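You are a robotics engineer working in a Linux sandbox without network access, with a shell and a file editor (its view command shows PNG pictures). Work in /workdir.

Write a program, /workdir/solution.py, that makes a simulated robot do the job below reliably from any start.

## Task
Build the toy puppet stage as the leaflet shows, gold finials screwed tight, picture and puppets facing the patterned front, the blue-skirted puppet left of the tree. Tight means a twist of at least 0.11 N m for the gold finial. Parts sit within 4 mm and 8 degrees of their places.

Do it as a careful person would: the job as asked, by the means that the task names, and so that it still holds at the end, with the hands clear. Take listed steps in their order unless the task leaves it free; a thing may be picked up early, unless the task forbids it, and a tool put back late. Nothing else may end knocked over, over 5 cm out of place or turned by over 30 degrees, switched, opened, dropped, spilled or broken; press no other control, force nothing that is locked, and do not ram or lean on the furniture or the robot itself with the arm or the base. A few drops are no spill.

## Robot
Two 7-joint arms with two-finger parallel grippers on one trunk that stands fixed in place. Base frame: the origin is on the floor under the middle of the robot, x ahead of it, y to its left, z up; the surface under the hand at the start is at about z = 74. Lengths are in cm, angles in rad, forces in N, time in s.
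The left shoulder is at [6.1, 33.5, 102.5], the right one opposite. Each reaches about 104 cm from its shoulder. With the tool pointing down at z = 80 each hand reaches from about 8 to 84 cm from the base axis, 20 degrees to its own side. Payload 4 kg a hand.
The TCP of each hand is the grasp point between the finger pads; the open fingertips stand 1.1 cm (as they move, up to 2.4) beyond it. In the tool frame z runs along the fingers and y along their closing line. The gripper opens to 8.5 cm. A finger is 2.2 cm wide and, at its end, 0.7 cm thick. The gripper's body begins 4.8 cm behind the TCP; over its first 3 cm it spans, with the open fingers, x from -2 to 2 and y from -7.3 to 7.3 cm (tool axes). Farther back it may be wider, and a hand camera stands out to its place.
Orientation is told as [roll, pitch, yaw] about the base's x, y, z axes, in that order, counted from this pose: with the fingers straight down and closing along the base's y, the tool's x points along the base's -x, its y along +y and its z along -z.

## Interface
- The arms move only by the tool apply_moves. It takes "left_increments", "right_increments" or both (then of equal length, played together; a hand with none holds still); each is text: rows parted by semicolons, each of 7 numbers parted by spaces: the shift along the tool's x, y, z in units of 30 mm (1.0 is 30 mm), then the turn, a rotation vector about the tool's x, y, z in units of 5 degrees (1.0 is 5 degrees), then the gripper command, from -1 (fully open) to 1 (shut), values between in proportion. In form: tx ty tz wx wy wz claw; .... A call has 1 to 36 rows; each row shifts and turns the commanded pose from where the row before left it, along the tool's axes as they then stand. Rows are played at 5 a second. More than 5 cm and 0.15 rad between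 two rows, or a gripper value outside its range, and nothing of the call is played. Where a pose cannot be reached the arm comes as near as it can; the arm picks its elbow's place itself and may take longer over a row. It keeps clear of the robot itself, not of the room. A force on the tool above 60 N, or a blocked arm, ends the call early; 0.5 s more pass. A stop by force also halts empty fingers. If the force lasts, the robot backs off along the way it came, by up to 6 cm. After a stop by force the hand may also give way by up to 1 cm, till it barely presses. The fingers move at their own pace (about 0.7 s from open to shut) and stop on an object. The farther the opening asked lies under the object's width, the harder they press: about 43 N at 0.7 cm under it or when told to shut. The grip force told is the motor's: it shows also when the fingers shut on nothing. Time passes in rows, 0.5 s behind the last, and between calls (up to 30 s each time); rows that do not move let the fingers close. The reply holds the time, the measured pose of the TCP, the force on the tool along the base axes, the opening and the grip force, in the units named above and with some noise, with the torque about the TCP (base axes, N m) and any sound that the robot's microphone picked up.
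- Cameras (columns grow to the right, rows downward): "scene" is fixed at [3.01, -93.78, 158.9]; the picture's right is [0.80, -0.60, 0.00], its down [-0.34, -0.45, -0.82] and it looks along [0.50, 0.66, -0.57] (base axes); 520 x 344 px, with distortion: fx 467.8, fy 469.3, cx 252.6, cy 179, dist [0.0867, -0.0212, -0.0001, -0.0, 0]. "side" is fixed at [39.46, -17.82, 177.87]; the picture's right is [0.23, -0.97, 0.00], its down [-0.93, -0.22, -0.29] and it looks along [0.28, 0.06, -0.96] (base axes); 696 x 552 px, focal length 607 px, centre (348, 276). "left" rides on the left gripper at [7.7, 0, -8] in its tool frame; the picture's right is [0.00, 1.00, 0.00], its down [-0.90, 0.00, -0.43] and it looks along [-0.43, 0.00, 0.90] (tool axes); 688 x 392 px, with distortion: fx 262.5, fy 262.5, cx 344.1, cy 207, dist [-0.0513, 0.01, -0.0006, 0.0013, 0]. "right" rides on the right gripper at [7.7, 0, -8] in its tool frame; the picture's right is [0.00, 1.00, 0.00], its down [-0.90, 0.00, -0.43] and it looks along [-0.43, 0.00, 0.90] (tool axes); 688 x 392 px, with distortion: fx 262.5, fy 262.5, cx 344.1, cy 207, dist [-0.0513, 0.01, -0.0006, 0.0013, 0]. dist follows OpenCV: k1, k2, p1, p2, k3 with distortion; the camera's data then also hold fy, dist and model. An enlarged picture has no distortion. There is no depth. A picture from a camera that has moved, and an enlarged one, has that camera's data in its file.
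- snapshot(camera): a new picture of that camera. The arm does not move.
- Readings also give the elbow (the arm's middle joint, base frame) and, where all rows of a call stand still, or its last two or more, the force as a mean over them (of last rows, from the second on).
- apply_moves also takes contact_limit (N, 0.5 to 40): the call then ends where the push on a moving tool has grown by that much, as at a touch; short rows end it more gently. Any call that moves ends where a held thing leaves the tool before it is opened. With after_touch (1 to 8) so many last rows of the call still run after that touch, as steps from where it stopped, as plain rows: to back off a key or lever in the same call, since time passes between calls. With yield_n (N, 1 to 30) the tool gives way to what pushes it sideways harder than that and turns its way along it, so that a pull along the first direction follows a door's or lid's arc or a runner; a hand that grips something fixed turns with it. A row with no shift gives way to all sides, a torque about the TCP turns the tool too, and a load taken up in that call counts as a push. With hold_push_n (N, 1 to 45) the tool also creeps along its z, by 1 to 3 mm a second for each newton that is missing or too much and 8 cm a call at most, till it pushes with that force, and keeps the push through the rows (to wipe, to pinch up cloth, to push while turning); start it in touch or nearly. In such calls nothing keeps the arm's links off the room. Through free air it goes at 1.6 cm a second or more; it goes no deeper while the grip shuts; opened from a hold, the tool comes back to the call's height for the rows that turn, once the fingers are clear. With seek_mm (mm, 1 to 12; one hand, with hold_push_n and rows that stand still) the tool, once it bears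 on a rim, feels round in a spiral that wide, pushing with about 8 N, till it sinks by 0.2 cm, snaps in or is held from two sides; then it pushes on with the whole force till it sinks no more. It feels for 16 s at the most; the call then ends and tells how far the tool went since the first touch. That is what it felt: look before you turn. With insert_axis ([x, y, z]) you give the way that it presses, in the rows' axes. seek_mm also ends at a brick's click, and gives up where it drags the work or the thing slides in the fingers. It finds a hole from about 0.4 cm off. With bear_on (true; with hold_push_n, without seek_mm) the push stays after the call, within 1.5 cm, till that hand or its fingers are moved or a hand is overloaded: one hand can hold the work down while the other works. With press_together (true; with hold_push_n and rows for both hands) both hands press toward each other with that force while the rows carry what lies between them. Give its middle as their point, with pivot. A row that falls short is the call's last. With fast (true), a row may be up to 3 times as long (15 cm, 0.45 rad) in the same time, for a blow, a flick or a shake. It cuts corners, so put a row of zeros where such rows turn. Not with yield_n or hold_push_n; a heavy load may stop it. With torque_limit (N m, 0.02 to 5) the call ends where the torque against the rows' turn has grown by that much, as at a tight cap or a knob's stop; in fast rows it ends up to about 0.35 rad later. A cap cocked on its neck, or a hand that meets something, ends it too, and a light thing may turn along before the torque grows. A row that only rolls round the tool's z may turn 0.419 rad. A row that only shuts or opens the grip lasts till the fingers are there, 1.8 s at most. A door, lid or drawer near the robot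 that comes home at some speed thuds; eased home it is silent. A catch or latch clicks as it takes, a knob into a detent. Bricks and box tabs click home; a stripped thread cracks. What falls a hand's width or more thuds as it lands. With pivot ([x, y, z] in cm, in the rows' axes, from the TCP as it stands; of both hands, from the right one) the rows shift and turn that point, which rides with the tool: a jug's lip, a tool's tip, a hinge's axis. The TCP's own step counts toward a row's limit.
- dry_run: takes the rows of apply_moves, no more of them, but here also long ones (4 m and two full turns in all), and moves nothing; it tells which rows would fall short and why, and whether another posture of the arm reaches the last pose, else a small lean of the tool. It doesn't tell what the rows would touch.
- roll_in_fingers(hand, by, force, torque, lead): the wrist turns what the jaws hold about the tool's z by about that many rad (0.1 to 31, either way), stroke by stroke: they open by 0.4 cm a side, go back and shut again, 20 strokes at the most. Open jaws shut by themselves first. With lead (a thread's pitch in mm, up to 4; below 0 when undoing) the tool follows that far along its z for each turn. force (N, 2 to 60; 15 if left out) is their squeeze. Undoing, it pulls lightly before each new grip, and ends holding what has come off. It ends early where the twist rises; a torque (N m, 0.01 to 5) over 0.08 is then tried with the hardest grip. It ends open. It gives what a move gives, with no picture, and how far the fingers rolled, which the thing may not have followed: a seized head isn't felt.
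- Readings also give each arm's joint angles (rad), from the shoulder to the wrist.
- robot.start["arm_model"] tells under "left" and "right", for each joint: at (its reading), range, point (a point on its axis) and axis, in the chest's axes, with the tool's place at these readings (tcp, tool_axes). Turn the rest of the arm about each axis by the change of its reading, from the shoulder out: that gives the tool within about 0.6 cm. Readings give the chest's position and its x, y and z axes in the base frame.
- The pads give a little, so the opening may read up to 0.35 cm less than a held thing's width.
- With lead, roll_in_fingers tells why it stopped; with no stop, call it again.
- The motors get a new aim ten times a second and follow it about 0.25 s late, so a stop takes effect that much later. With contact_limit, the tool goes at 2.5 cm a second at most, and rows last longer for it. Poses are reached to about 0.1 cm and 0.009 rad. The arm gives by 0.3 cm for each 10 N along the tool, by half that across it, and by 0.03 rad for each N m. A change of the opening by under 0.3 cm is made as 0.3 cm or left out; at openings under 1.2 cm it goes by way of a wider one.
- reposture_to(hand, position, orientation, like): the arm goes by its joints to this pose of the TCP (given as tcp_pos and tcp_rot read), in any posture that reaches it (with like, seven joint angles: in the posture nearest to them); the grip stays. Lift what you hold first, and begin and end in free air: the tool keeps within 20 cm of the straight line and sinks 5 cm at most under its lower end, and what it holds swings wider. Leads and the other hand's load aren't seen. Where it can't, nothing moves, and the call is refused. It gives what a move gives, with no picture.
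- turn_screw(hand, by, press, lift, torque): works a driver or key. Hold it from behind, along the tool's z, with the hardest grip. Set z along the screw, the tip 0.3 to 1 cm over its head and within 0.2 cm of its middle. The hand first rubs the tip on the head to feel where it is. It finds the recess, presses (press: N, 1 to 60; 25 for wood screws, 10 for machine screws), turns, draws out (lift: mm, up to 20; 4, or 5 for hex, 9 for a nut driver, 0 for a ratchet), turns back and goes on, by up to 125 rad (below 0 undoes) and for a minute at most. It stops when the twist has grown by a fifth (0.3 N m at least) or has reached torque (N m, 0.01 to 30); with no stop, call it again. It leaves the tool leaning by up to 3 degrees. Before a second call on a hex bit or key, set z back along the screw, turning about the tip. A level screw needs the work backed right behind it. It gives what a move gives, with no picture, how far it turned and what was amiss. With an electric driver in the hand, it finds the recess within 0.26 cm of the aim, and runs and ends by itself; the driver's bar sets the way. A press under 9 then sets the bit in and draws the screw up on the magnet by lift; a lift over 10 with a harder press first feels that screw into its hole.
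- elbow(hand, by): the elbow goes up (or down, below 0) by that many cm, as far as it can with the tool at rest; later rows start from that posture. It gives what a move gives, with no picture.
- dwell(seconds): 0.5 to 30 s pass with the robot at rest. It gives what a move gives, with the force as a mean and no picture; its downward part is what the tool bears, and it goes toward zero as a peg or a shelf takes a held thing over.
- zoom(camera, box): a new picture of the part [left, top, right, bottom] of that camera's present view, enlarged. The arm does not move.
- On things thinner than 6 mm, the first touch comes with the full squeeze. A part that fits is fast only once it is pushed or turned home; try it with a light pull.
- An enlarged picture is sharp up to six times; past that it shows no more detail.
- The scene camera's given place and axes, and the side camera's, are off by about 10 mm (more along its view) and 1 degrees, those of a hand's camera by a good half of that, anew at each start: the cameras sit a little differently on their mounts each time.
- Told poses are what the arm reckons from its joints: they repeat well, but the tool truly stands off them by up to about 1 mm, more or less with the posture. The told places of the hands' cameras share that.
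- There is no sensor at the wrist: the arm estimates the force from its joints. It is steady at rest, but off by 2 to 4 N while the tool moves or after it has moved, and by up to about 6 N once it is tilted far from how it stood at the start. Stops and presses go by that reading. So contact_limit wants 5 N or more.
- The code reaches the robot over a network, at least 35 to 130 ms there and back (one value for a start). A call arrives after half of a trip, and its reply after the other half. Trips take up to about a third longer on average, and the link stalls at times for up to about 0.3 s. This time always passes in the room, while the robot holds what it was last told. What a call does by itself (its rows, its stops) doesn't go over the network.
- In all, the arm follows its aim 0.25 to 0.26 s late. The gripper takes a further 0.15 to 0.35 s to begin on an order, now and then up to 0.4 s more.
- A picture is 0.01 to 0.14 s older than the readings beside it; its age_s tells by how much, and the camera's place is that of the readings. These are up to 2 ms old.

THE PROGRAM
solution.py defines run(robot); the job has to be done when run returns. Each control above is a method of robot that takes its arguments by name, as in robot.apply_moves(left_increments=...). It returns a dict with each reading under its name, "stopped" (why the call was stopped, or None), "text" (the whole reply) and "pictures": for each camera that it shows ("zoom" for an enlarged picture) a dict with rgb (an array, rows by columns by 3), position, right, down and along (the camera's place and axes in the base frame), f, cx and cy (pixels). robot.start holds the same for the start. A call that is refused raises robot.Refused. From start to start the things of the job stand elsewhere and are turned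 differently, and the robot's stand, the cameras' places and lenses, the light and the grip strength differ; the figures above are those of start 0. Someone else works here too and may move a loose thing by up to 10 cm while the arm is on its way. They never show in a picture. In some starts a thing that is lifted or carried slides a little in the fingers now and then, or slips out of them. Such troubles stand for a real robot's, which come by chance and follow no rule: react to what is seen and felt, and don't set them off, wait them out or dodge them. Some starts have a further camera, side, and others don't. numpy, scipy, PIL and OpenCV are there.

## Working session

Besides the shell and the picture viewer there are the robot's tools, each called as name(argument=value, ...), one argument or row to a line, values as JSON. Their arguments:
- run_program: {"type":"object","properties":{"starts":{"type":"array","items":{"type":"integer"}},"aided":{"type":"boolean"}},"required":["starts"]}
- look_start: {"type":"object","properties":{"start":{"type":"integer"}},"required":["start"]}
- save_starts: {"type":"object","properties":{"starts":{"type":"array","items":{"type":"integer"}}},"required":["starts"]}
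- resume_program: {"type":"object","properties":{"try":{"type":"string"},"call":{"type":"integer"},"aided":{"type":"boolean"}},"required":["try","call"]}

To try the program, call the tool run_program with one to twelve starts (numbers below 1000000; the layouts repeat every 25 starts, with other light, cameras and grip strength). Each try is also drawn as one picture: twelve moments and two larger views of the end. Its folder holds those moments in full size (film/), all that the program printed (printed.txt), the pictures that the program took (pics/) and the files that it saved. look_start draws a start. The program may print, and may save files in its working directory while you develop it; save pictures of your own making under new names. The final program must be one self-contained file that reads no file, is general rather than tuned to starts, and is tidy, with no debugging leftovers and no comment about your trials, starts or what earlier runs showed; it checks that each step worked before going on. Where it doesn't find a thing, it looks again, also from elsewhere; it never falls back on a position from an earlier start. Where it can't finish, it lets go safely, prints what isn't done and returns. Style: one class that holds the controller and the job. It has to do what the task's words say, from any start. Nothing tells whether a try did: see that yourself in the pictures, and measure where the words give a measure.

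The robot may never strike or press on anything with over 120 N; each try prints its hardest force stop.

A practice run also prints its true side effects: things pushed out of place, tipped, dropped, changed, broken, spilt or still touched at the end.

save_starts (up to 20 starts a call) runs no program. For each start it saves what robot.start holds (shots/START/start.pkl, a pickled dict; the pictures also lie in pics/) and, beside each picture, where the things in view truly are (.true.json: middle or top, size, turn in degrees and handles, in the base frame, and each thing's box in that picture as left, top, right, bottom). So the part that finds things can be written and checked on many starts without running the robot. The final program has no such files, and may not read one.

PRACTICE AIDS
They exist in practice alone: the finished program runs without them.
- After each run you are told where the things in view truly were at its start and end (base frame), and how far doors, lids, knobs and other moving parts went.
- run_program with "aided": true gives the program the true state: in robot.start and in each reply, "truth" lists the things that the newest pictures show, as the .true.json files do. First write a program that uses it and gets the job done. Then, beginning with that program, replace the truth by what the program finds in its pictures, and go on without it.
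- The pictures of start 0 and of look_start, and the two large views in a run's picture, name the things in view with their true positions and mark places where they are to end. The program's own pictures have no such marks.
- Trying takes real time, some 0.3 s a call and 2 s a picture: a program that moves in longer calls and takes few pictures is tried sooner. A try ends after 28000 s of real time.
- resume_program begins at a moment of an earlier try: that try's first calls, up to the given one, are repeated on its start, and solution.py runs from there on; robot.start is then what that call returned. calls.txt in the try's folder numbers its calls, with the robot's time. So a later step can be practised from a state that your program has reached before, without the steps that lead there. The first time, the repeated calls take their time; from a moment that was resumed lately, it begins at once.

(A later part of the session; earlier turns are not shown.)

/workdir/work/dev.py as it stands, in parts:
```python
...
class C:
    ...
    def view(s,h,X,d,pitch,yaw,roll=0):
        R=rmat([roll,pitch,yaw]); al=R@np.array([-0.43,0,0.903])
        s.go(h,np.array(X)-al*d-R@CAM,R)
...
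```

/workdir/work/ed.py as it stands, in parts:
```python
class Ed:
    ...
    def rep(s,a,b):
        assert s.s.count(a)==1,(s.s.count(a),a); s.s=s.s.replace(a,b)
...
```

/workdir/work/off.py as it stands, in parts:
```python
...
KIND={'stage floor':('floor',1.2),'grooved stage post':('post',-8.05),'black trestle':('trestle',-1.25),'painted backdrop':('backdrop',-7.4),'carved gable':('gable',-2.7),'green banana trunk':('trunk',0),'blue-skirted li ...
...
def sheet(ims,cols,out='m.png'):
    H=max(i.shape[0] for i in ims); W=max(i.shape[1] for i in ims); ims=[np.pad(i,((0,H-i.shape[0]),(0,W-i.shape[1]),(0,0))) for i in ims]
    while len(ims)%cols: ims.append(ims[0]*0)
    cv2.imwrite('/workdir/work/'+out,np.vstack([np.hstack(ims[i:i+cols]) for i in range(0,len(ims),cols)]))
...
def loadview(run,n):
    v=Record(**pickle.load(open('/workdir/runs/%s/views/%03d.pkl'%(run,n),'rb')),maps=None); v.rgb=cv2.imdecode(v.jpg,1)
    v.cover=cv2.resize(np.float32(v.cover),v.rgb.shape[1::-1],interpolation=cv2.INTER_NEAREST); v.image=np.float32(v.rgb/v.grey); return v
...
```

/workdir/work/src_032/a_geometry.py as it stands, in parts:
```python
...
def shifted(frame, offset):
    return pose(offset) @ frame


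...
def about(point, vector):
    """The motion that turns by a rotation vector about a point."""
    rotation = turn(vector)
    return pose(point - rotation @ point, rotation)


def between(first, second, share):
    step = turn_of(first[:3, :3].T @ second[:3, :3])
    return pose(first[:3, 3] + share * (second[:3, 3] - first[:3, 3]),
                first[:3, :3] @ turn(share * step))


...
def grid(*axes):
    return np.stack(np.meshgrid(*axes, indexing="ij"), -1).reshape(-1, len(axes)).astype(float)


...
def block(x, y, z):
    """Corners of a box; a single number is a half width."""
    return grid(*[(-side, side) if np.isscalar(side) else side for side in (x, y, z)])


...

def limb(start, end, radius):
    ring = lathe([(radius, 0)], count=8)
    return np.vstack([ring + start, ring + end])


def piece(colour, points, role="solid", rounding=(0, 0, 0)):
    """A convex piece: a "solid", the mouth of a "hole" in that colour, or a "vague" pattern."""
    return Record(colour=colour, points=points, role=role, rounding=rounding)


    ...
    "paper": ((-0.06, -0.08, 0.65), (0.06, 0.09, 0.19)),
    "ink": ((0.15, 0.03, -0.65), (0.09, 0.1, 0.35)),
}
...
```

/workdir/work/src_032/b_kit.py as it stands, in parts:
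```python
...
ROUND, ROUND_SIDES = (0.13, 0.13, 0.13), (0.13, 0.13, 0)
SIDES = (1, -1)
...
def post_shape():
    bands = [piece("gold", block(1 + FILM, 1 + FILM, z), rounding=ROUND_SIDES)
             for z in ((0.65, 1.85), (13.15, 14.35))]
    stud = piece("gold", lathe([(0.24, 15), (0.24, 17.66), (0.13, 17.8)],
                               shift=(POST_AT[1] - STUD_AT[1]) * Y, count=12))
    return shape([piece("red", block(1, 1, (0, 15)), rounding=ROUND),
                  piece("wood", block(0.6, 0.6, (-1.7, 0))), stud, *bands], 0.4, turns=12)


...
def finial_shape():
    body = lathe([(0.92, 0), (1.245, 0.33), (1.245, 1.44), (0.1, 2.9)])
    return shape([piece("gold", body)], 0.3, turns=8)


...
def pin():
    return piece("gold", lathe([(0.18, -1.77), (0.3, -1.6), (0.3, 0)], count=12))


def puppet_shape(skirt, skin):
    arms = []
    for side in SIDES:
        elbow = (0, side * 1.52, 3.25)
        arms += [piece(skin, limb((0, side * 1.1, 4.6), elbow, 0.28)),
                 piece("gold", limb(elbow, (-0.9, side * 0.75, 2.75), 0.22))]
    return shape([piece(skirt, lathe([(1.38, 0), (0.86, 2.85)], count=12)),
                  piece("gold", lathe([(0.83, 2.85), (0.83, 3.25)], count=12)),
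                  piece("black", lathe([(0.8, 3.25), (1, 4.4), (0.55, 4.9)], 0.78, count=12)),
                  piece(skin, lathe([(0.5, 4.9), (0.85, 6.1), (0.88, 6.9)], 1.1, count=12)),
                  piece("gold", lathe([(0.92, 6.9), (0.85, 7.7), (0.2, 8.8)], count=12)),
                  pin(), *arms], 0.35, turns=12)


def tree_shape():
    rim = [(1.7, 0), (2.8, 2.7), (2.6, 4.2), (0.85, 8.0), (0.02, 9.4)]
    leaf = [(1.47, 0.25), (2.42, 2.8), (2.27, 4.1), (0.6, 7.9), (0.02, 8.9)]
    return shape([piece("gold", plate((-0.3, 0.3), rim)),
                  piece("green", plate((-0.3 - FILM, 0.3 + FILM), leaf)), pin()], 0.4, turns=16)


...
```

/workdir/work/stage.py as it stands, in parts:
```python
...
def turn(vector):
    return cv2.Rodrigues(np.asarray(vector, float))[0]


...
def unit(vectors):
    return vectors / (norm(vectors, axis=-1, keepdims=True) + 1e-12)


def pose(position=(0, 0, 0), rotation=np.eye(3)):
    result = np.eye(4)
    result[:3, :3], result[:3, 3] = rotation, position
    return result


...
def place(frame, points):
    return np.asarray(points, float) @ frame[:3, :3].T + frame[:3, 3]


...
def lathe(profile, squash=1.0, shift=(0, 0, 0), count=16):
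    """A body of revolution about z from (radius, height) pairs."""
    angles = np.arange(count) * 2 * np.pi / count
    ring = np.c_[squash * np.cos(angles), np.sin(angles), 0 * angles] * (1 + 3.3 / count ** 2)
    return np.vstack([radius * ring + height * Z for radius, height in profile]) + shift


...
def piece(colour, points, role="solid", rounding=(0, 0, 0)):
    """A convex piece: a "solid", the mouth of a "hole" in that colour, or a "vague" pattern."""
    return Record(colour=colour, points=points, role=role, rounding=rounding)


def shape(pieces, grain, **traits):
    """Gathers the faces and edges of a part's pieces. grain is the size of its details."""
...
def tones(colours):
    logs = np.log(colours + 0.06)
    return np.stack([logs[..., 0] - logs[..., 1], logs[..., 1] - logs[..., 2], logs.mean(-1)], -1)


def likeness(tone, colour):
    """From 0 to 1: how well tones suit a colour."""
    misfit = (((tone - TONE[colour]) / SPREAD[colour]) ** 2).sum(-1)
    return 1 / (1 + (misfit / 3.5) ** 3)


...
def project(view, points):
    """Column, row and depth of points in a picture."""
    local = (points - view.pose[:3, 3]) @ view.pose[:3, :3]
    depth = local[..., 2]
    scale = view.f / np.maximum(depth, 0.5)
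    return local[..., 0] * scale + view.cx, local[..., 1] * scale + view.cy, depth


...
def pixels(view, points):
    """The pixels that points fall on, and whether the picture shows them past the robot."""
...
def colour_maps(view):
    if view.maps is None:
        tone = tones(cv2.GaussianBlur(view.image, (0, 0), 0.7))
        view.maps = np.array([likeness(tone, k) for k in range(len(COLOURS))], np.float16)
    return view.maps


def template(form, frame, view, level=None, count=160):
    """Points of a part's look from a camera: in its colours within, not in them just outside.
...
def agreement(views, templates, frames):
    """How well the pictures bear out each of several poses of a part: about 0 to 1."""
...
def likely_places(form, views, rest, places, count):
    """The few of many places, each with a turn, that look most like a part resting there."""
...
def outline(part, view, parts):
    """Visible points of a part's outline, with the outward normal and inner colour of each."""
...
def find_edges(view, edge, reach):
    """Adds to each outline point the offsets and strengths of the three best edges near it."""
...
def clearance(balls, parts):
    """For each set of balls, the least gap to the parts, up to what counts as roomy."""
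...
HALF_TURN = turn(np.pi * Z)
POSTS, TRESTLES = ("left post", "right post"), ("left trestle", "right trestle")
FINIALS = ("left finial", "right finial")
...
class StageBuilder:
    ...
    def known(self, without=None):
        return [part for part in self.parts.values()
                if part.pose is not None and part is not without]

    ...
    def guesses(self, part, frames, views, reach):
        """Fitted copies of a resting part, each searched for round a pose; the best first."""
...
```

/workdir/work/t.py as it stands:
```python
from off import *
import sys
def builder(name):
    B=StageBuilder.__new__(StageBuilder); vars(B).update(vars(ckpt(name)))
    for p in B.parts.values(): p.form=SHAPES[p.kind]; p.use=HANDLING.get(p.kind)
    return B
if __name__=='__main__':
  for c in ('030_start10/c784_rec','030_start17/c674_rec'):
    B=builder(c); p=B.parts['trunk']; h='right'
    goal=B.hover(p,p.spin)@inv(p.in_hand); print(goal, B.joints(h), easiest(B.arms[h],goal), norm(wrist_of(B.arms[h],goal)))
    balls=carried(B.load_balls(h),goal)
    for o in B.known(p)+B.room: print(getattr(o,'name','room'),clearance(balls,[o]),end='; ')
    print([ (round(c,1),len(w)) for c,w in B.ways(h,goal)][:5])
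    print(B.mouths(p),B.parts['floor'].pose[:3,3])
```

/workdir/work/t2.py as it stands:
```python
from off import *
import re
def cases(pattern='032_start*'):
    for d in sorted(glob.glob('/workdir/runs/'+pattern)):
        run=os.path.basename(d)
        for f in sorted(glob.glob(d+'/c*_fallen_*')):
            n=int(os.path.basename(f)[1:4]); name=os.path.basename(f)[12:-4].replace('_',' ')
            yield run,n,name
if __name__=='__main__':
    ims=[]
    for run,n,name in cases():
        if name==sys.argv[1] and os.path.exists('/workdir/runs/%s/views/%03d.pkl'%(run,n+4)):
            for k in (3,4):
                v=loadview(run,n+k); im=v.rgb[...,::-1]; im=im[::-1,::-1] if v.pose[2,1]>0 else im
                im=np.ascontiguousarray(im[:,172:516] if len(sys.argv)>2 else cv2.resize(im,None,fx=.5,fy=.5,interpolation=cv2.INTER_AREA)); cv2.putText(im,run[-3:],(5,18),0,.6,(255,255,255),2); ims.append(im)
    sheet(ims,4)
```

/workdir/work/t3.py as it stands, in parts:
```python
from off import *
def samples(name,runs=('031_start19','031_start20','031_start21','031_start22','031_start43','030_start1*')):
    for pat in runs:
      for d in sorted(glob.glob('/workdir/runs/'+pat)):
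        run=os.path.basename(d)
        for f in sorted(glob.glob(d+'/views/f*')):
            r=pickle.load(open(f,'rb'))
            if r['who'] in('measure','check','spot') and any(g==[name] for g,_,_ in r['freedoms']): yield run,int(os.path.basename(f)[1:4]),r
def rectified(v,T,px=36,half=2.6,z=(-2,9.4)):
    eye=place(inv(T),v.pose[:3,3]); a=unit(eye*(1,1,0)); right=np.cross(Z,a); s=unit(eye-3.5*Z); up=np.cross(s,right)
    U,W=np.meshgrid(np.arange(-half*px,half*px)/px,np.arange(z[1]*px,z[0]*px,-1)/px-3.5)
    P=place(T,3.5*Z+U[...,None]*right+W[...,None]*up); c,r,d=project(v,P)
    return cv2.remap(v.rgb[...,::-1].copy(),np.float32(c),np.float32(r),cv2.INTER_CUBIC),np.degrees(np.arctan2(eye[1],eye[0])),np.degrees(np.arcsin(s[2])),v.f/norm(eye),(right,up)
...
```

View /workdir/work/m1.png

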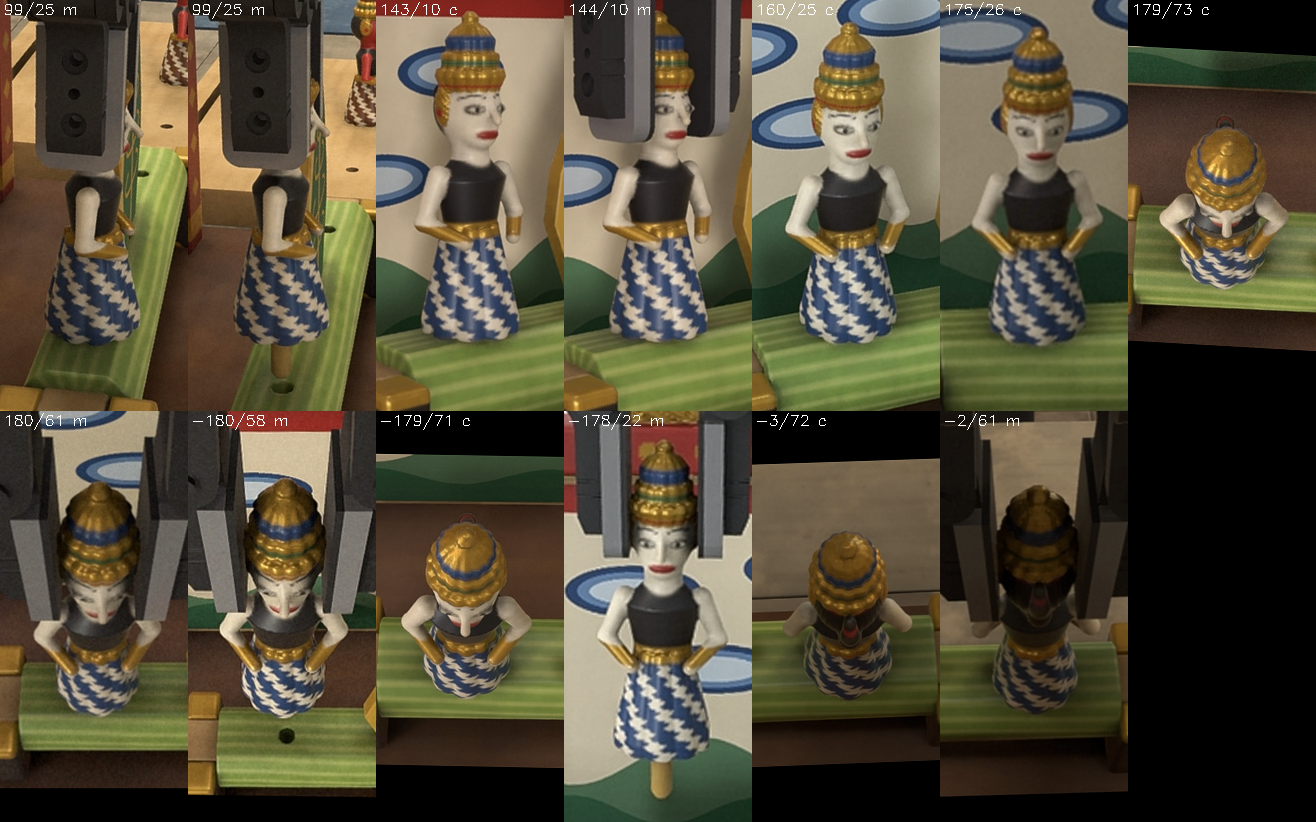

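View /workdir/work/m.png

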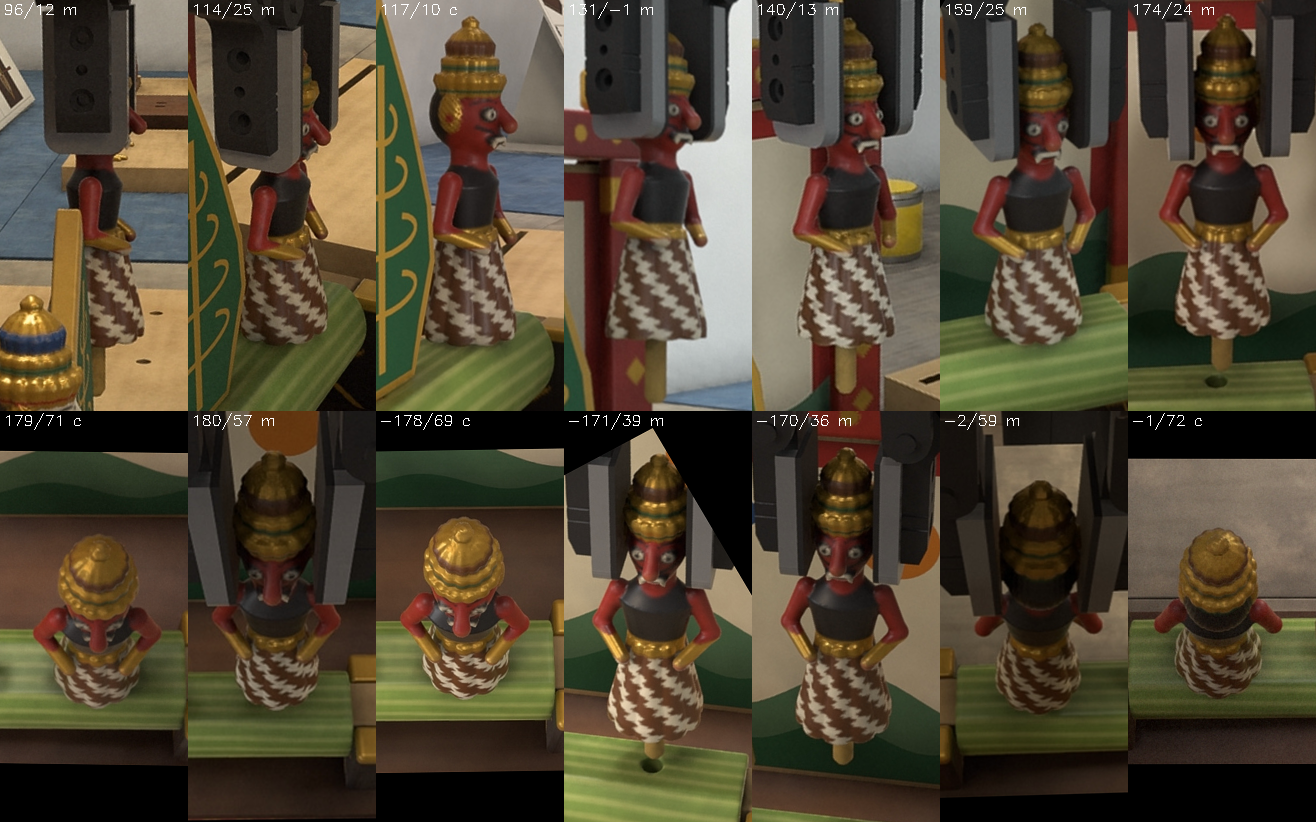

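```bash
cd /workdir/work && export OMP_NUM_THREADS=1 OPENBLAS_NUM_THREADS=1 && cat > t4.py <<'E'
from t3 import *
def pup(skirt,skin,P):
    arms=[]
    for side in SIDES:
        S=np.array([1,side,1]); sh,el,ha=(P[k:k+3]*S for k in(0,3,6))
        arms+=[piece(skin,rod(sh,el,P[9])),piece('gold',rod(el,ha,P[10]))]
    return shape([piece(skirt,lathe([(P[11],0.0),(P[12],2.85)],count=12)),
      piece('gold',lathe([(0.83,2.85),(0.83,3.25)],count=12)),
      piece('black',lathe([(P[13],3.25),(P[14],4.4),(0.55,4.9)],P[15],count=12)),
      piece(skin,lathe([(0.45,4.9),(P[16],5.9),(P[16],6.9)],1.1,(P[17],0,0),count=12)),
      piece('black',lathe([(0.35,5.6),(P[18],6.2),(P[18],6.9)],1,(P[19],0,0),count=12)),
      piece('gold',lathe([(0.92,6.9),(0.85,7.7),(0.2,8.8)],count=12)),pin(),*arms],0.35,turns=12)
def rod(a,b,r):
    ring=lathe([(r,0)],count=8)@turn(turn_to(b-a)).T; return np.vstack([ring+a,ring+b])
def turn_to(d):
    d=unit(d); return unit(np.cross(Z,d))*np.arccos(d[2])
P0=np.array([0,1.1,4.6,0,1.52,3.25,-.9,.75,2.75,.28,.22,1.38,.86,.8,1,.78,.82,-.05,.7,.35])
if __name__=='__main__':
    data=[]
    for name,sk in(('blue puppet',('blue','cream')),('red puppet',('brown','red'))):
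        out=[]
        for run,n,r in samples(name):
            for k in r['views']:
                v=loadview(run,k); T=r['after'][name]
                if not pixels(v,place(T,[(0,0,2),(0,0,4)]))[2].all(): continue
                im,az,el,res,_=rectified(v,T); out.append((az,el,res,v,T,r['who']))
        seen={}
        for az,el,res,v,T,who in sorted(out,key=lambda o:-o[2]):
            key=(round(az/20),round(el/25),who)
            if seen.get(key,0)<1 and res>15: seen[key]=seen.get(key,0)+1; data.append((sk,v,T,az,el))
    for d in data: d[1].jpg=None
    pickle.dump(data,open('pupdata.pkl','wb')); print(len(data))
    def score(P):
        F={sk:pup(*sk,P) for sk in{d[0] for d in data}}; s=0
        for sk,v,T,*_ in data:
            p=Record(form=F[sk],pose=T,name='p'); e=outline(p,v,[p]); find_edges(v,e,.25)
            s+=((e.strength*np.exp(-.5*(e.offset/.06)**2)).max(1)*e.length).sum()/(e.length.sum()+20)
        return s/len(data)
    P=P0.copy(); best=score(P); print(best)
    for step in(.1,.05,.025):
      for it in range(2):
        for k in range(len(P)):
            for sg in(1,-1):
                Q=P.copy(); Q[k]+=sg*step*(.5 if k in(9,10) else 1); s=score(Q)
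                if s>best: P,best=Q,s; break
        print(step,round(best,4),P.round(3).tolist(),flush=True)
E
time python t4.py
```

```text
41
0.17134615024822178
0.1 0.1827 [0.0, 1.0, 4.7, 0.0, 1.52, 3.15, -0.9, 0.75, 2.85, 0.28, 0.17, 1.28, 0.86, 0.8, 1.0, 0.78, 0.72, -0.05, 0.8, 0.35]
0.1 0.184 [0.0, 1.0, 4.7, 0.0, 1.52, 3.15, -1.0, 0.75, 2.85, 0.28, 0.17, 1.28, 0.86, 0.8, 1.0, 0.78, 0.72, -0.05, 0.8, 0.35]
0.05 0.1848 [0.0, 1.0, 4.7, 0.0, 1.57, 3.15, -1.0, 0.75, 2.85, 0.255, 0.17, 1.23, 0.86, 0.8, 1.0, 0.78, 0.77, -0.05, 0.75, 0.35]
0.05 0.1849 [0.0, 1.0, 4.7, 0.0, 1.57, 3.15, -1.0, 0.75, 2.8, 0.255, 0.145, 1.23, 0.86, 0.8, 1.0, 0.78, 0.77, -0.05, 0.75, 0.35]
0.025 0.1857 [-0.025, 1.0, 4.7, 0.0, 1.57, 3.15, -0.975, 0.775, 2.8, 0.255, 0.158, 1.23, 0.86, 0.8, 0.975, 0.78, 0.745, -0.05, 0.775, 0.35]
0.025 0.186 [-0.025, 1.0, 4.7, 0.0, 1.57, 3.175, -0.95, 0.775, 2.775, 0.268, 0.158, 1.23, 0.86, 0.8, 0.975, 0.78, 0.745, -0.05, 0.775, 0.35]
real	0m47.718s
user	0m47.015s
sys	0m0.780s
```

```bash
cd /workdir/work && export OMP_NUM_THREADS=1 OPENBLAS_NUM_THREADS=1 && cat > t5.py <<'E'
from t4 import *
P=np.array([0,1.0,4.7,0,1.55,3.17,-.97,.77,2.78,.27,.18,1.3,.86,.8,1,.78,.76,-.05,.77,.35])
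data=pickle.load(open('pupdata.pkl','rb')); F={sk:pup(*sk,P) for sk in{d[0] for d in data}}; ims=[]
for sk,v,T,az,el in sorted(data,key=lambda d:(d[0],d[3]%360))[::3]:
    im,az,el,res,(right,up)=rectified(v,T); p=Record(form=F[sk],pose=T,name='p'); e=outline(p,v,[p]); find_edges(v,e,.25)
    eye=place(inv(T),v.pose[:3,3]); L=place(inv(T),e.points); s=np.cross(right,up); d=L-eye; Q=eye+d*(((3.5*Z-eye)@s)/(d@s))[:,None]-3.5*Z
    g=(e.strength*np.exp(-.5*(e.offset/.06)**2)).max(1)
    for q,k in zip(Q,g): cv2.circle(im,(int((q@right+2.6)*36),int((9.4-3.5-q@up)*36)),1,(0,255,0) if k>.15 else (255,0,255),-1)
    ims.append(im)
sheet(ims,7)
# colour statistics per piece
import collections; st=collections.defaultdict(list)
for sk,v,T,az,el in data:
    f=F[sk]; L=template(f,T,v,None,600); r,c,s=pixels(v,place(T,L.points)); tone=tones(cv2.GaussianBlur(v.image,(0,0),.7))[r,c]
    for k in set(L.colour): st[sk[0],list(COLOURS)[k]].append(tone[(L.colour==k)&s&(L.weight>0)])
for k,t in sorted(st.items()): t=np.vstack(t); print(k,len(t),np.percentile(t,[20,50,80],axis=0).T.round(2).tolist(),likeness(t,list(COLOURS).index(k[1])).mean().round(2))
E
python t5.py
```

```text
('blue', 'black') 1077 [[-0.04, 0.01, 0.08], [-0.08, -0.02, 0.09], [-1.2, -0.9, -0.51]] 0.59
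('blue', 'blue') 1848 [[-0.22, -0.07, -0.02], [-0.36, -0.12, -0.0], [-0.62, -0.24, 0.23]] 0.38
('blue', 'cream') 907 [[-0.04, -0.02, 0.02], [-0.02, 0.01, 0.05], [-0.19, 0.24, 0.48]] 0.57
('blue', 'gold') 1611 [[0.03, 0.15, 0.19], [0.13, 0.58, 0.72], [-0.75, -0.38, -0.06]] 0.59
('brown', 'black') 1278 [[-0.01, 0.05, 0.16], [-0.09, 0.01, 0.12], [-1.3, -1.07, -0.77]] 0.65
('brown', 'brown') 2187 [[0.0, 0.11, 0.25], [0.02, 0.09, 0.29], [-0.8, -0.44, 0.0]] 0.27
('brown', 'gold') 1844 [[0.13, 0.18, 0.23], [0.34, 0.57, 0.73], [-0.92, -0.54, -0.27]] 0.65
('brown', 'red') 1179 [[0.27, 0.63, 0.8], [-0.03, 0.04, 0.17], [-1.03, -0.72, -0.47]] 0.67
```

View /workdir/work/m.png

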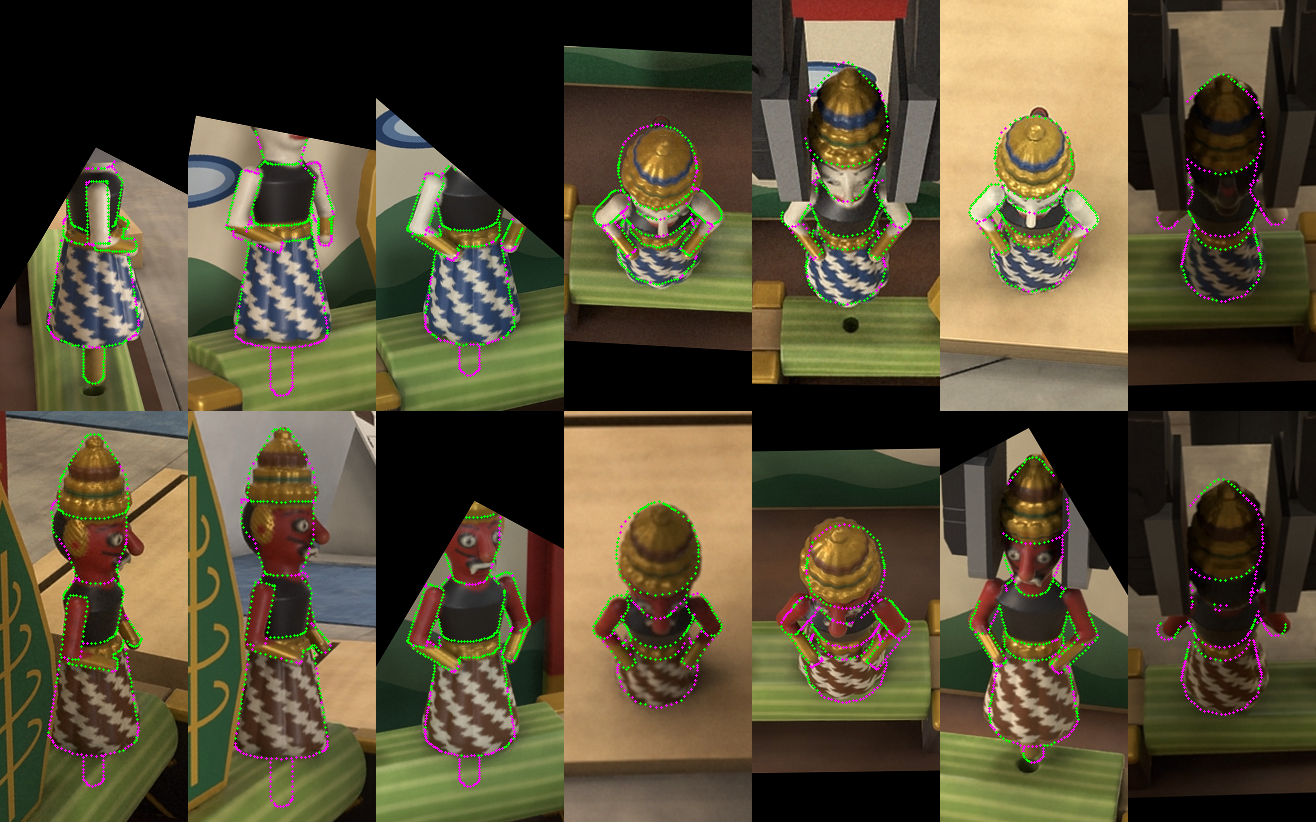

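```bash
cd /workdir/work && export OMP_NUM_THREADS=1 OPENBLAS_NUM_THREADS=1 && python - <<'E'
from ed import Ed
with Ed('src/a_geometry.py') as e:
    e.between('def limb(','def piece(','''def limb(start, end, radius):
    first = unit(np.cross(np.subtract(end, start), (0.6, 0.48, 0.64)))
    ring = lathe([(radius, 0)], count=8)[:, :2] @ [first, unit(np.cross(np.subtract(end, start), first))]
    return np.vstack([ring + start, ring + end])


''')
    e.rep('''    "ink": (''','''    "shadow": ((0.45, 0.1, -1.45), (0.4, 0.3, 0.3)),
    "ink": (''')
with Ed('src/b_kit.py') as e:
    e.rep('''    return shape([piece("red", block(1, 1, (0, 15)), rounding=ROUND),
                  piece("wood", block(0.6, 0.6, (-1.7, 0))), stud, *bands], 0.4, turns=12)
''','''    return shape([piece("red", block(1, 1, (0, 15)), rounding=ROUND),
                  piece("wood", block(0.6, 0.6, (-1.7, 0))), stud, *bands], 0.4, turns=36)
''')
    e.rep('''0.3, turns=8)''','''0.3, turns=12)''')
    e.rep('''pin()], 0.4, turns=16)''','''pin()], 0.4, turns=24)''')
    e.between('def puppet_shape','def tree_shape','''def puppet_shape(skirt, skin):
    pairs = []
    for side in SIDES:
        elbow = (0, side * 1.55, 3.17)
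        pairs += [piece(skin, limb((0, side, 4.7), elbow, 0.27)),
                  piece("gold", limb(elbow, (-0.97, side * 0.77, 2.78), 0.18)),
                  piece("gold", limb((0.25, side * 0.6, 5.9), (0.25, side * 0.6, 6.9), 0.28))]
    return shape([piece(skirt, lathe([(1.33, 0), (0.86, 2.85)], count=12)),
                  piece("gold", lathe([(0.83, 2.85), (0.83, 3.25)], count=12)),
                  piece("black", lathe([(0.8, 3.25), (1, 4.4), (0.55, 4.9)], 0.78, count=12)),
                  piece(skin, lathe([(0.45, 4.9), (0.76, 5.9), (0.76, 6.9)], 1.1, -0.05 * X, 12)),
                  piece(skin, limb((-0.75, 0, 6.6), (-1.2, 0, 6.1), 0.15)),
                  piece("black", lathe([(0.35, 5.6), (0.72, 6.2), (0.72, 6.9)], 1, 0.38 * X, 12)),
                  piece("gold", lathe([(0.92, 6.9), (0.85, 7.7), (0.2, 8.8)], count=12)),
                  pin(), *pairs], 0.35, turns=24)


''')
E
sh mk.sh; cat > t6.py <<'E'
from t2 import *
from t import builder
FALLS={'post':[(0,90,0)],'gable':[(0,0,0),(0,92,0)],'finial':[(0,0,0),(0,90,0)],'blue puppet':[(0,93,0),(0,-93,0)],'red puppet':[(0,93,0),(0,-93,0)]}
def resting(form,rv):
    R=turn(np.radians(rv)); c=(form.corners-form.middle)@R.T
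    return pose(-c[:,2].min()*Z,R)@pose(-form.middle)
def masked(view,parts):
    cover=view.cover.copy()
    for p in parts:
        c,r,d=project(view,place(p.pose,p.form.corners))
        if d.min()>2: cv2.fillConvexPoly(cover,cv2.convexHull(np.int32(np.c_[c,r]+.5)),0)
    return Record(**{**vars(view),'cover':cover})
def home_in(form,views,frame):
    random=np.random.default_rng(0)
    for reach in (1.0,0.8,0.6,0.4,0.3,0.2):
        middle=place(frame,form.middle); looks=[template(form,frame,view) for view in views]
        steps=random.normal(size=(300,6))*reach*np.repeat([1,1.5/form.radius],3)
        frames=np.array([shifted(about(middle,s[3:]),s[:3])@frame for s in steps])
        step=steps[np.argsort(-agreement(views,looks,frames))[:8]].mean(0)
        frame=shifted(about(middle,step[3:]),step[:3])@frame
    return frame
def truth_of(B,p):
    ts=[t for t in B.truth if KIND.get(t['name'],[0])[0]==p.kind and all(norm(place(q.pose,q.form.middle)-t['centre'])>1.5 for q in B.known())]
    return ts[0] if ts else None
if __name__=='__main__':
  for run,n,name in cases():
    if name not in sys.argv[1:]: continue
    B=builder('%s/c%03d'%(run,n)); p=B.parts[name]; t=truth_of(B,p); form=p.form; t0=time.time()
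    views=[loadview(run,k) for k in(n-1,n)]; [colour_maps(v) for v in views]
    M=[masked(v,[q for q in B.known() if q.use]) for v in views]
    places=grid(np.arange(42,92),np.arange(-70,44),B.table+np.array([0,1.2,2.4]))
    gaps=clearance(np.insert(places+.9*Z,3,0,axis=1)[:,None],B.known()); places=places[(gaps>-.2)&((places[:,2]==B.table)|(gaps<3))]
    frames=[f for rv in FALLS[p.kind] for f in likely_places(form,M,resting(form,rv),places,3)]+p.haunts
    G=B.guesses(p,frames,M,1.5)
    print(run[-3:],name,t and (t['centre'],t['tilt']),'%.0fs'%(time.time()-t0),' | '.join('%.2f/%.2f t%.0f %s'%(g.score,g.fit,np.degrees(np.arccos(g.pose[2,2])),'%.1f'%norm(place(g.pose,form.middle)-t['centre']) if t else place(g.pose,form.middle).round(0)) for g in G[:4]),flush=True)
E
(python t6.py "left post" "gable" > o1.txt &  python t6.py "blue puppet" "right finial" > o2.txt; wait); sort -k2,2 -s o1.txt; sort -k2,2 -s o2.txt
```

```text
101 gable ([61.4, -6.9, 79.1], 0) 4s 1.52/0.79 t0 0.1 | 1.00/0.57 t92 2.5 | 0.63/0.34 t92 31.4 | 0.50/0.31 t0 18.9
102 gable ([58.4, -7.1, 76.7], 0) 4s 1.38/0.75 t0 1.2 | 1.01/0.61 t92 2.6 | 0.56/0.36 t92 31.2 | 0.49/0.29 t0 21.1
103 gable ([64.1, -4.3, 79.1], 0) 5s 1.49/0.81 t0 0.1 | 1.05/0.60 t92 2.5 | 0.94/0.53 t0 4.2 | 0.69/0.40 t92 29.5
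104 gable ([54.7, -3.3, 74.9], 95) 5s 1.54/0.79 t92 0.3 | 0.71/0.41 t0 2.6 | 0.67/0.40 t92 12.0 | 0.67/0.38 t92 33.3
105 gable ([61.6, -8.1, 79.1], 0) 4s 1.49/0.80 t0 0.2 | 0.93/0.48 t92 2.0 | 0.75/0.41 t0 7.3 | 0.66/0.34 t92 9.4
107 gable ([61.4, -7.5, 79.1], 0) 5s 1.52/0.80 t0 0.1 | 1.04/0.58 t92 2.4 | 0.95/0.50 t0 3.9 | 0.66/0.39 t92 31.8
108 gable ([56.9, -5.5, 76.7], 0) 5s 1.51/0.80 t0 0.2 | 1.48/0.79 t0 0.2 | 0.97/0.58 t92 2.4 | 0.54/0.29 t0 21.0
110 gable ([63.7, -7.9, 79.1], 0) 4s 1.44/0.79 t0 0.1 | 1.05/0.59 t92 2.3 | 0.72/0.49 t92 6.0 | 0.71/0.42 t0 6.4
111 gable ([60.2, -4.1, 76.7], 0) 5s 1.54/0.82 t0 0.2 | 0.75/0.48 t0 7.8 | 0.74/0.42 t92 1.5 | 0.70/0.44 t92 6.2
112 gable ([55.3, 2.1, 75.0], 90) 4s 1.51/0.77 t92 0.2 | 0.83/0.45 t92 9.3 | 0.72/0.33 t0 2.1 | 0.65/0.34 t0 1.9
101 left post ([67.5, 21.2, 76.7], 104) 2s 0.92/0.53 t90 0.9 | 0.51/0.22 t90 72.6 | 0.33/0.16 t90 21.7 | 0.25/0.17 t0 18.0
102 left post ([70.3, 19.8, 77.2], 90) 2s 1.04/0.64 t90 2.1 | 0.57/0.14 t90 71.1 | 0.45/0.15 t90 64.0 | 0.20/0.17 t0 21.3
103 left post ([80.4, 17.5, 77.2], 90) 2s 1.27/0.75 t90 0.2 | 0.29/0.27 t90 73.6 | 0.24/0.21 t0 18.2 | 0.20/0.16 t0 13.4
104 left post ([78.4, 11.3, 77.2], 90) 2s 0.95/0.57 t90 2.4 | 0.66/0.38 t90 54.6 | 0.28/0.20 t0 13.6 | 0.22/0.16 t90 61.1
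105 left post ([57.2, 18.3, 75.0], 90) 2s 1.49/0.81 t90 0.1 | 0.42/0.16 t90 67.7 | 0.32/0.23 t90 72.0 | 0.21/0.16 t0 25.0
106 left post ([75.1, 16.8, 84.2], 0) 2s 1.16/0.71 t0 0.2 | 0.44/0.21 t90 63.9 | 0.41/0.14 t90 73.6 | 0.35/0.10 t90 69.7
107 left post ([69.7, 18.5, 77.2], 90) 2s 1.19/0.67 t90 1.1 | 0.80/0.51 t90 58.8 | 0.37/0.20 t90 67.0 | 0.19/0.16 t0 20.9
108 left post ([70.2, 17.1, 77.2], 90) 2s 1.24/0.70 t90 0.2 | 0.45/0.14 t90 66.7 | 0.42/0.00 t90 58.5 | 0.17/0.14 t0 19.0
109 left post ([82.0, 11.8, 77.2], 90) 2s 1.16/0.67 t90 0.9 | 0.79/0.53 t90 55.4 | 0.34/0.45 t90 64.5 | 0.28/0.21 t0 17.4
110 left post ([63.0, 24.1, 75.0], 90) 2s 1.40/0.77 t90 0.1 | 0.43/0.19 t90 77.1 | 0.27/0.24 t0 25.9 | 0.25/0.23 t90 70.8
111 left post ([69.6, 23.1, 76.9], 105) 2s 1.00/0.53 t90 0.6 | 0.94/0.55 t90 64.4 | 0.44/0.26 t90 76.9 | 0.23/0.21 t0 22.5
112 left post ([73.5, 28.7, 75.0], 90) 2s 0.57/0.32 t90 90.0 | 0.54/0.19 t90 80.2 | 0.28/0.17 t90 75.6 | 0.19/0.15 t0 30.5
101 blue puppet ([49.5, -61.8, 75.2], 92) 3s 0.74/0.49 t93 0.2 | 0.48/0.36 t93 3.0 | 0.34/0.20 t93 3.7 | 0.33/0.19 t93 8.9
102 blue puppet ([57.6, -61.8, 75.3], 93) 3s 0.41/0.20 t93 27.6 | 0.29/0.18 t93 27.7 | 0.25/0.24 t93 27.6 | 0.24/0.15 t93 27.4
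103 blue puppet ([53.8, -53.1, 75.3], 93) 3s 1.09/0.61 t93 0.1 | 0.95/0.57 t93 0.1 | 0.52/0.34 t93 18.8 | 0.39/0.15 t93 17.1
104 blue puppet ([52.9, -52.9, 76.5], 114) 3s 0.88/0.60 t93 1.0 | 0.45/0.30 t1 4.4 | 0.36/0.19 t93 19.4 | 0.34/0.24 t93 17.1
105 blue puppet None 3s 0.54/0.38 t93 [ 48. -38.  75.] | 0.49/0.32 t93 [ 48. -38.  76.] | 0.22/0.08 t93 [ 42. -73.  76.] | 0.18/0.07 t93 [ 80. -59.  75.]
106 blue puppet ([49.3, -61.2, 75.2], 92) 3s 0.46/0.30 t93 9.6 | 0.46/0.27 t93 1.3 | 0.38/0.18 t93 87.4 | 0.27/0.16 t93 31.4
107 blue puppet ([63.1, -54.7, 79.7], 0) 3s 0.90/0.57 t1 0.2 | 0.55/0.34 t93 2.1 | 0.49/0.28 t93 82.3 | 0.36/0.15 t93 82.6
108 blue puppet ([34.7, -76.9, 1.3], 93) 3s 0.49/0.25 t93 127.4 | 0.36/0.20 t93 79.3 | 0.32/0.15 t93 75.7 | 0.31/0.17 t93 86.9
109 blue puppet ([62.4, -56.2, 79.7], 0) 2s 0.49/0.34 t93 65.4 | 0.43/0.35 t93 5.2 | 0.40/0.19 t93 16.3 | 0.38/0.18 t93 81.7
110 blue puppet ([61.5, -56.2, 79.7], 0) 3s 1.08/0.67 t1 0.2 | 0.57/0.39 t93 3.3 | 0.54/0.37 t93 3.2 | 0.35/0.26 t93 70.8
111 blue puppet ([50.9, -50.1, 75.2], 92) 3s 0.91/0.56 t93 0.3 | 0.84/0.53 t93 0.4 | 0.44/0.20 t93 81.9 | 0.39/0.32 t93 19.5
112 blue puppet ([50.4, -50.9, 75.2], 92) 3s 0.72/0.49 t93 0.2 | 0.38/0.16 t93 18.6 | 0.31/0.18 t93 33.3 | 0.31/0.21 t93 19.8
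101 right finial ([59.7, 11.1, 75.5], 0) 2s 1.54/0.80 t0 0.1 | 1.44/0.72 t90 0.5 | 1.09/0.58 t90 4.3 | 1.01/0.51 t0 3.6
102 right finial ([58.3, 13.4, 75.5], 0) 1s 1.60/0.77 t0 0.2 | 1.53/0.77 t90 1.1 | 1.51/0.73 t0 3.7 | 0.71/0.50 t0 78.2
103 right finial ([59.5, 6.3, 75.5], 0) 1s 1.60/0.82 t0 0.1 | 1.43/0.67 t90 0.6 | 0.75/0.49 t0 69.7 | 0.73/0.40 t0 57.9
104 right finial ([26.0, 4.8, 1.3], 90) 1s 0.76/0.54 t90 91.0 | 0.73/0.46 t0 116.0 | 0.73/0.47 t90 115.5 | 0.54/0.41 t0 107.8
106 right finial ([59.4, 28.7, 75.5], 0) 1s 1.50/0.76 t0 1.3 | 1.48/0.70 t90 1.1 | 0.76/0.52 t0 90.0 | 0.52/0.41 t90 93.2
107 right finial ([61.7, 13.1, 75.5], 0) 2s 1.33/0.73 t0 0.2 | 1.31/0.72 t90 0.3 | 0.73/0.47 t90 74.6 | 0.70/0.45 t0 18.1
108 right finial ([64.3, 13.1, 75.7], 24) 1s 1.34/0.69 t90 0.9 | 1.33/0.69 t0 0.4 | 0.75/0.48 t0 73.5 | 0.73/0.48 t90 15.2
111 right finial ([65.4, 2.0, 77.8], 0) 2s 1.29/0.76 t0 0.2 | 1.26/0.72 t90 0.7 | 0.67/0.50 t0 25.2 | 0.67/0.41 t0 63.1
112 right finial ([76.8, -6.9, 75.3], 90) 2s 1.43/0.76 t0 0.6 | 1.42/0.76 t90 0.1 | 0.92/0.58 t90 49.8 | 0.83/0.59 t0 35.4
```

```bash
cd /workdir/work && export OMP_NUM_THREADS=1 OPENBLAS_NUM_THREADS=1 && cat > t7.py <<'E'
from t3 import *
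ims={k:[] for k in range(4)}; T_=[]
for name in('left post','right post'):
  for run,n,r in samples(name,('031_start19','031_start20','031_start21','031_start22','030_start1[345]')):
    if r['who']!='check': continue
    for k in r['views']:
        v=loadview(run,k); T=r['after'][name]; eye=place(inv(T),v.pose[:3,3])
        if not pixels(v,place(T,[(0,0,1),(0,0,7),(0,0,14)]))[2].all(): continue
        for q in range(4):
            R=turn(q*np.pi/2*Z); cs=unit(eye-7*Z)@R[:,0]
            if cs<.45: continue
            U,W=np.meshgrid(np.arange(-30,31)/25,np.arange(385,-10,-1)/25); P=place(T,np.stack([1+0*U,U,W],-1)@R.T); c,rr,d=project(v,P)
            ims[q].append((cs*v.f/norm(eye),cv2.remap(v.rgb[...,::-1].copy(),np.float32(c),np.float32(rr),1)))
            if q==1: T_.append(np.median(tones(cv2.remap(v.image,np.float32(c),np.float32(rr),1))[60:330,26:35].reshape(-1,3),0)); print(run,k,cs.round(2),T_[-1].round(2))
out=[]
for q in range(4):
    for s,i in sorted(ims[q],key=lambda e:-e[0])[:5]: cv2.putText(i,str(q),(0,14),0,.5,(255,255,255)); out.append(i)
sheet(out,20)
g=np.mean([tones(np.float32(i[...,::-1])/128)[:,27:34,1].mean(1) for q in(0,2) for s,i in ims[q]],0)
from scipy.signal import find_peaks
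pk,w=find_peaks(g,prominence=.1,width=3); print((385-pk)/25,w['widths']/25)
E
python t7.py | tail -22
```

```text
031_start21 206 0.53 [ 0.8  -0.02 -1.11]
031_start21 203 0.45 [0.08 0.17 0.34]
031_start21 204 0.53 [ 0.88  0.02 -1.36]
031_start22 131 0.76 [ 1.11  0.21 -2.08]
031_start22 195 0.47 [0.08 0.16 0.2 ]
030_start13 126 0.77 [ 0.84  0.05 -1.8 ]
030_start13 218 0.48 [0.08 0.18 0.4 ]
030_start13 219 0.48 [0.09 0.18 0.36]
030_start13 287 0.55 [ 0.69 -0.03 -0.92]
030_start14 129 0.76 [ 1.    0.17 -1.88]
030_start15 131 0.76 [ 0.87  0.07 -1.92]
030_start15 196 0.48 [0.08 0.17 0.43]
030_start15 200 0.53 [ 0.85  0.06 -1.3 ]
030_start15 197 0.48 [0.08 0.18 0.39]
030_start15 198 0.53 [ 0.94  0.11 -1.43]
031_start19 210 0.69 [ 1.04  0.13 -1.07]
031_start19 209 0.69 [ 1.04  0.12 -1.07]
031_start20 189 0.51 [ 0.12  0.19 -0.05]
030_start13 221 0.84 [ 0.82  0.11 -1.06]
030_start13 220 0.84 [ 0.85  0.08 -0.92]
030_start14 352 0.56 [ 0.95  0.1  -1.13]
[13.56 11.96  9.76  7.56  5.32  3.12  1.48] [1.274 0.808 0.828 0.829 0.843 0.798 1.366]
```

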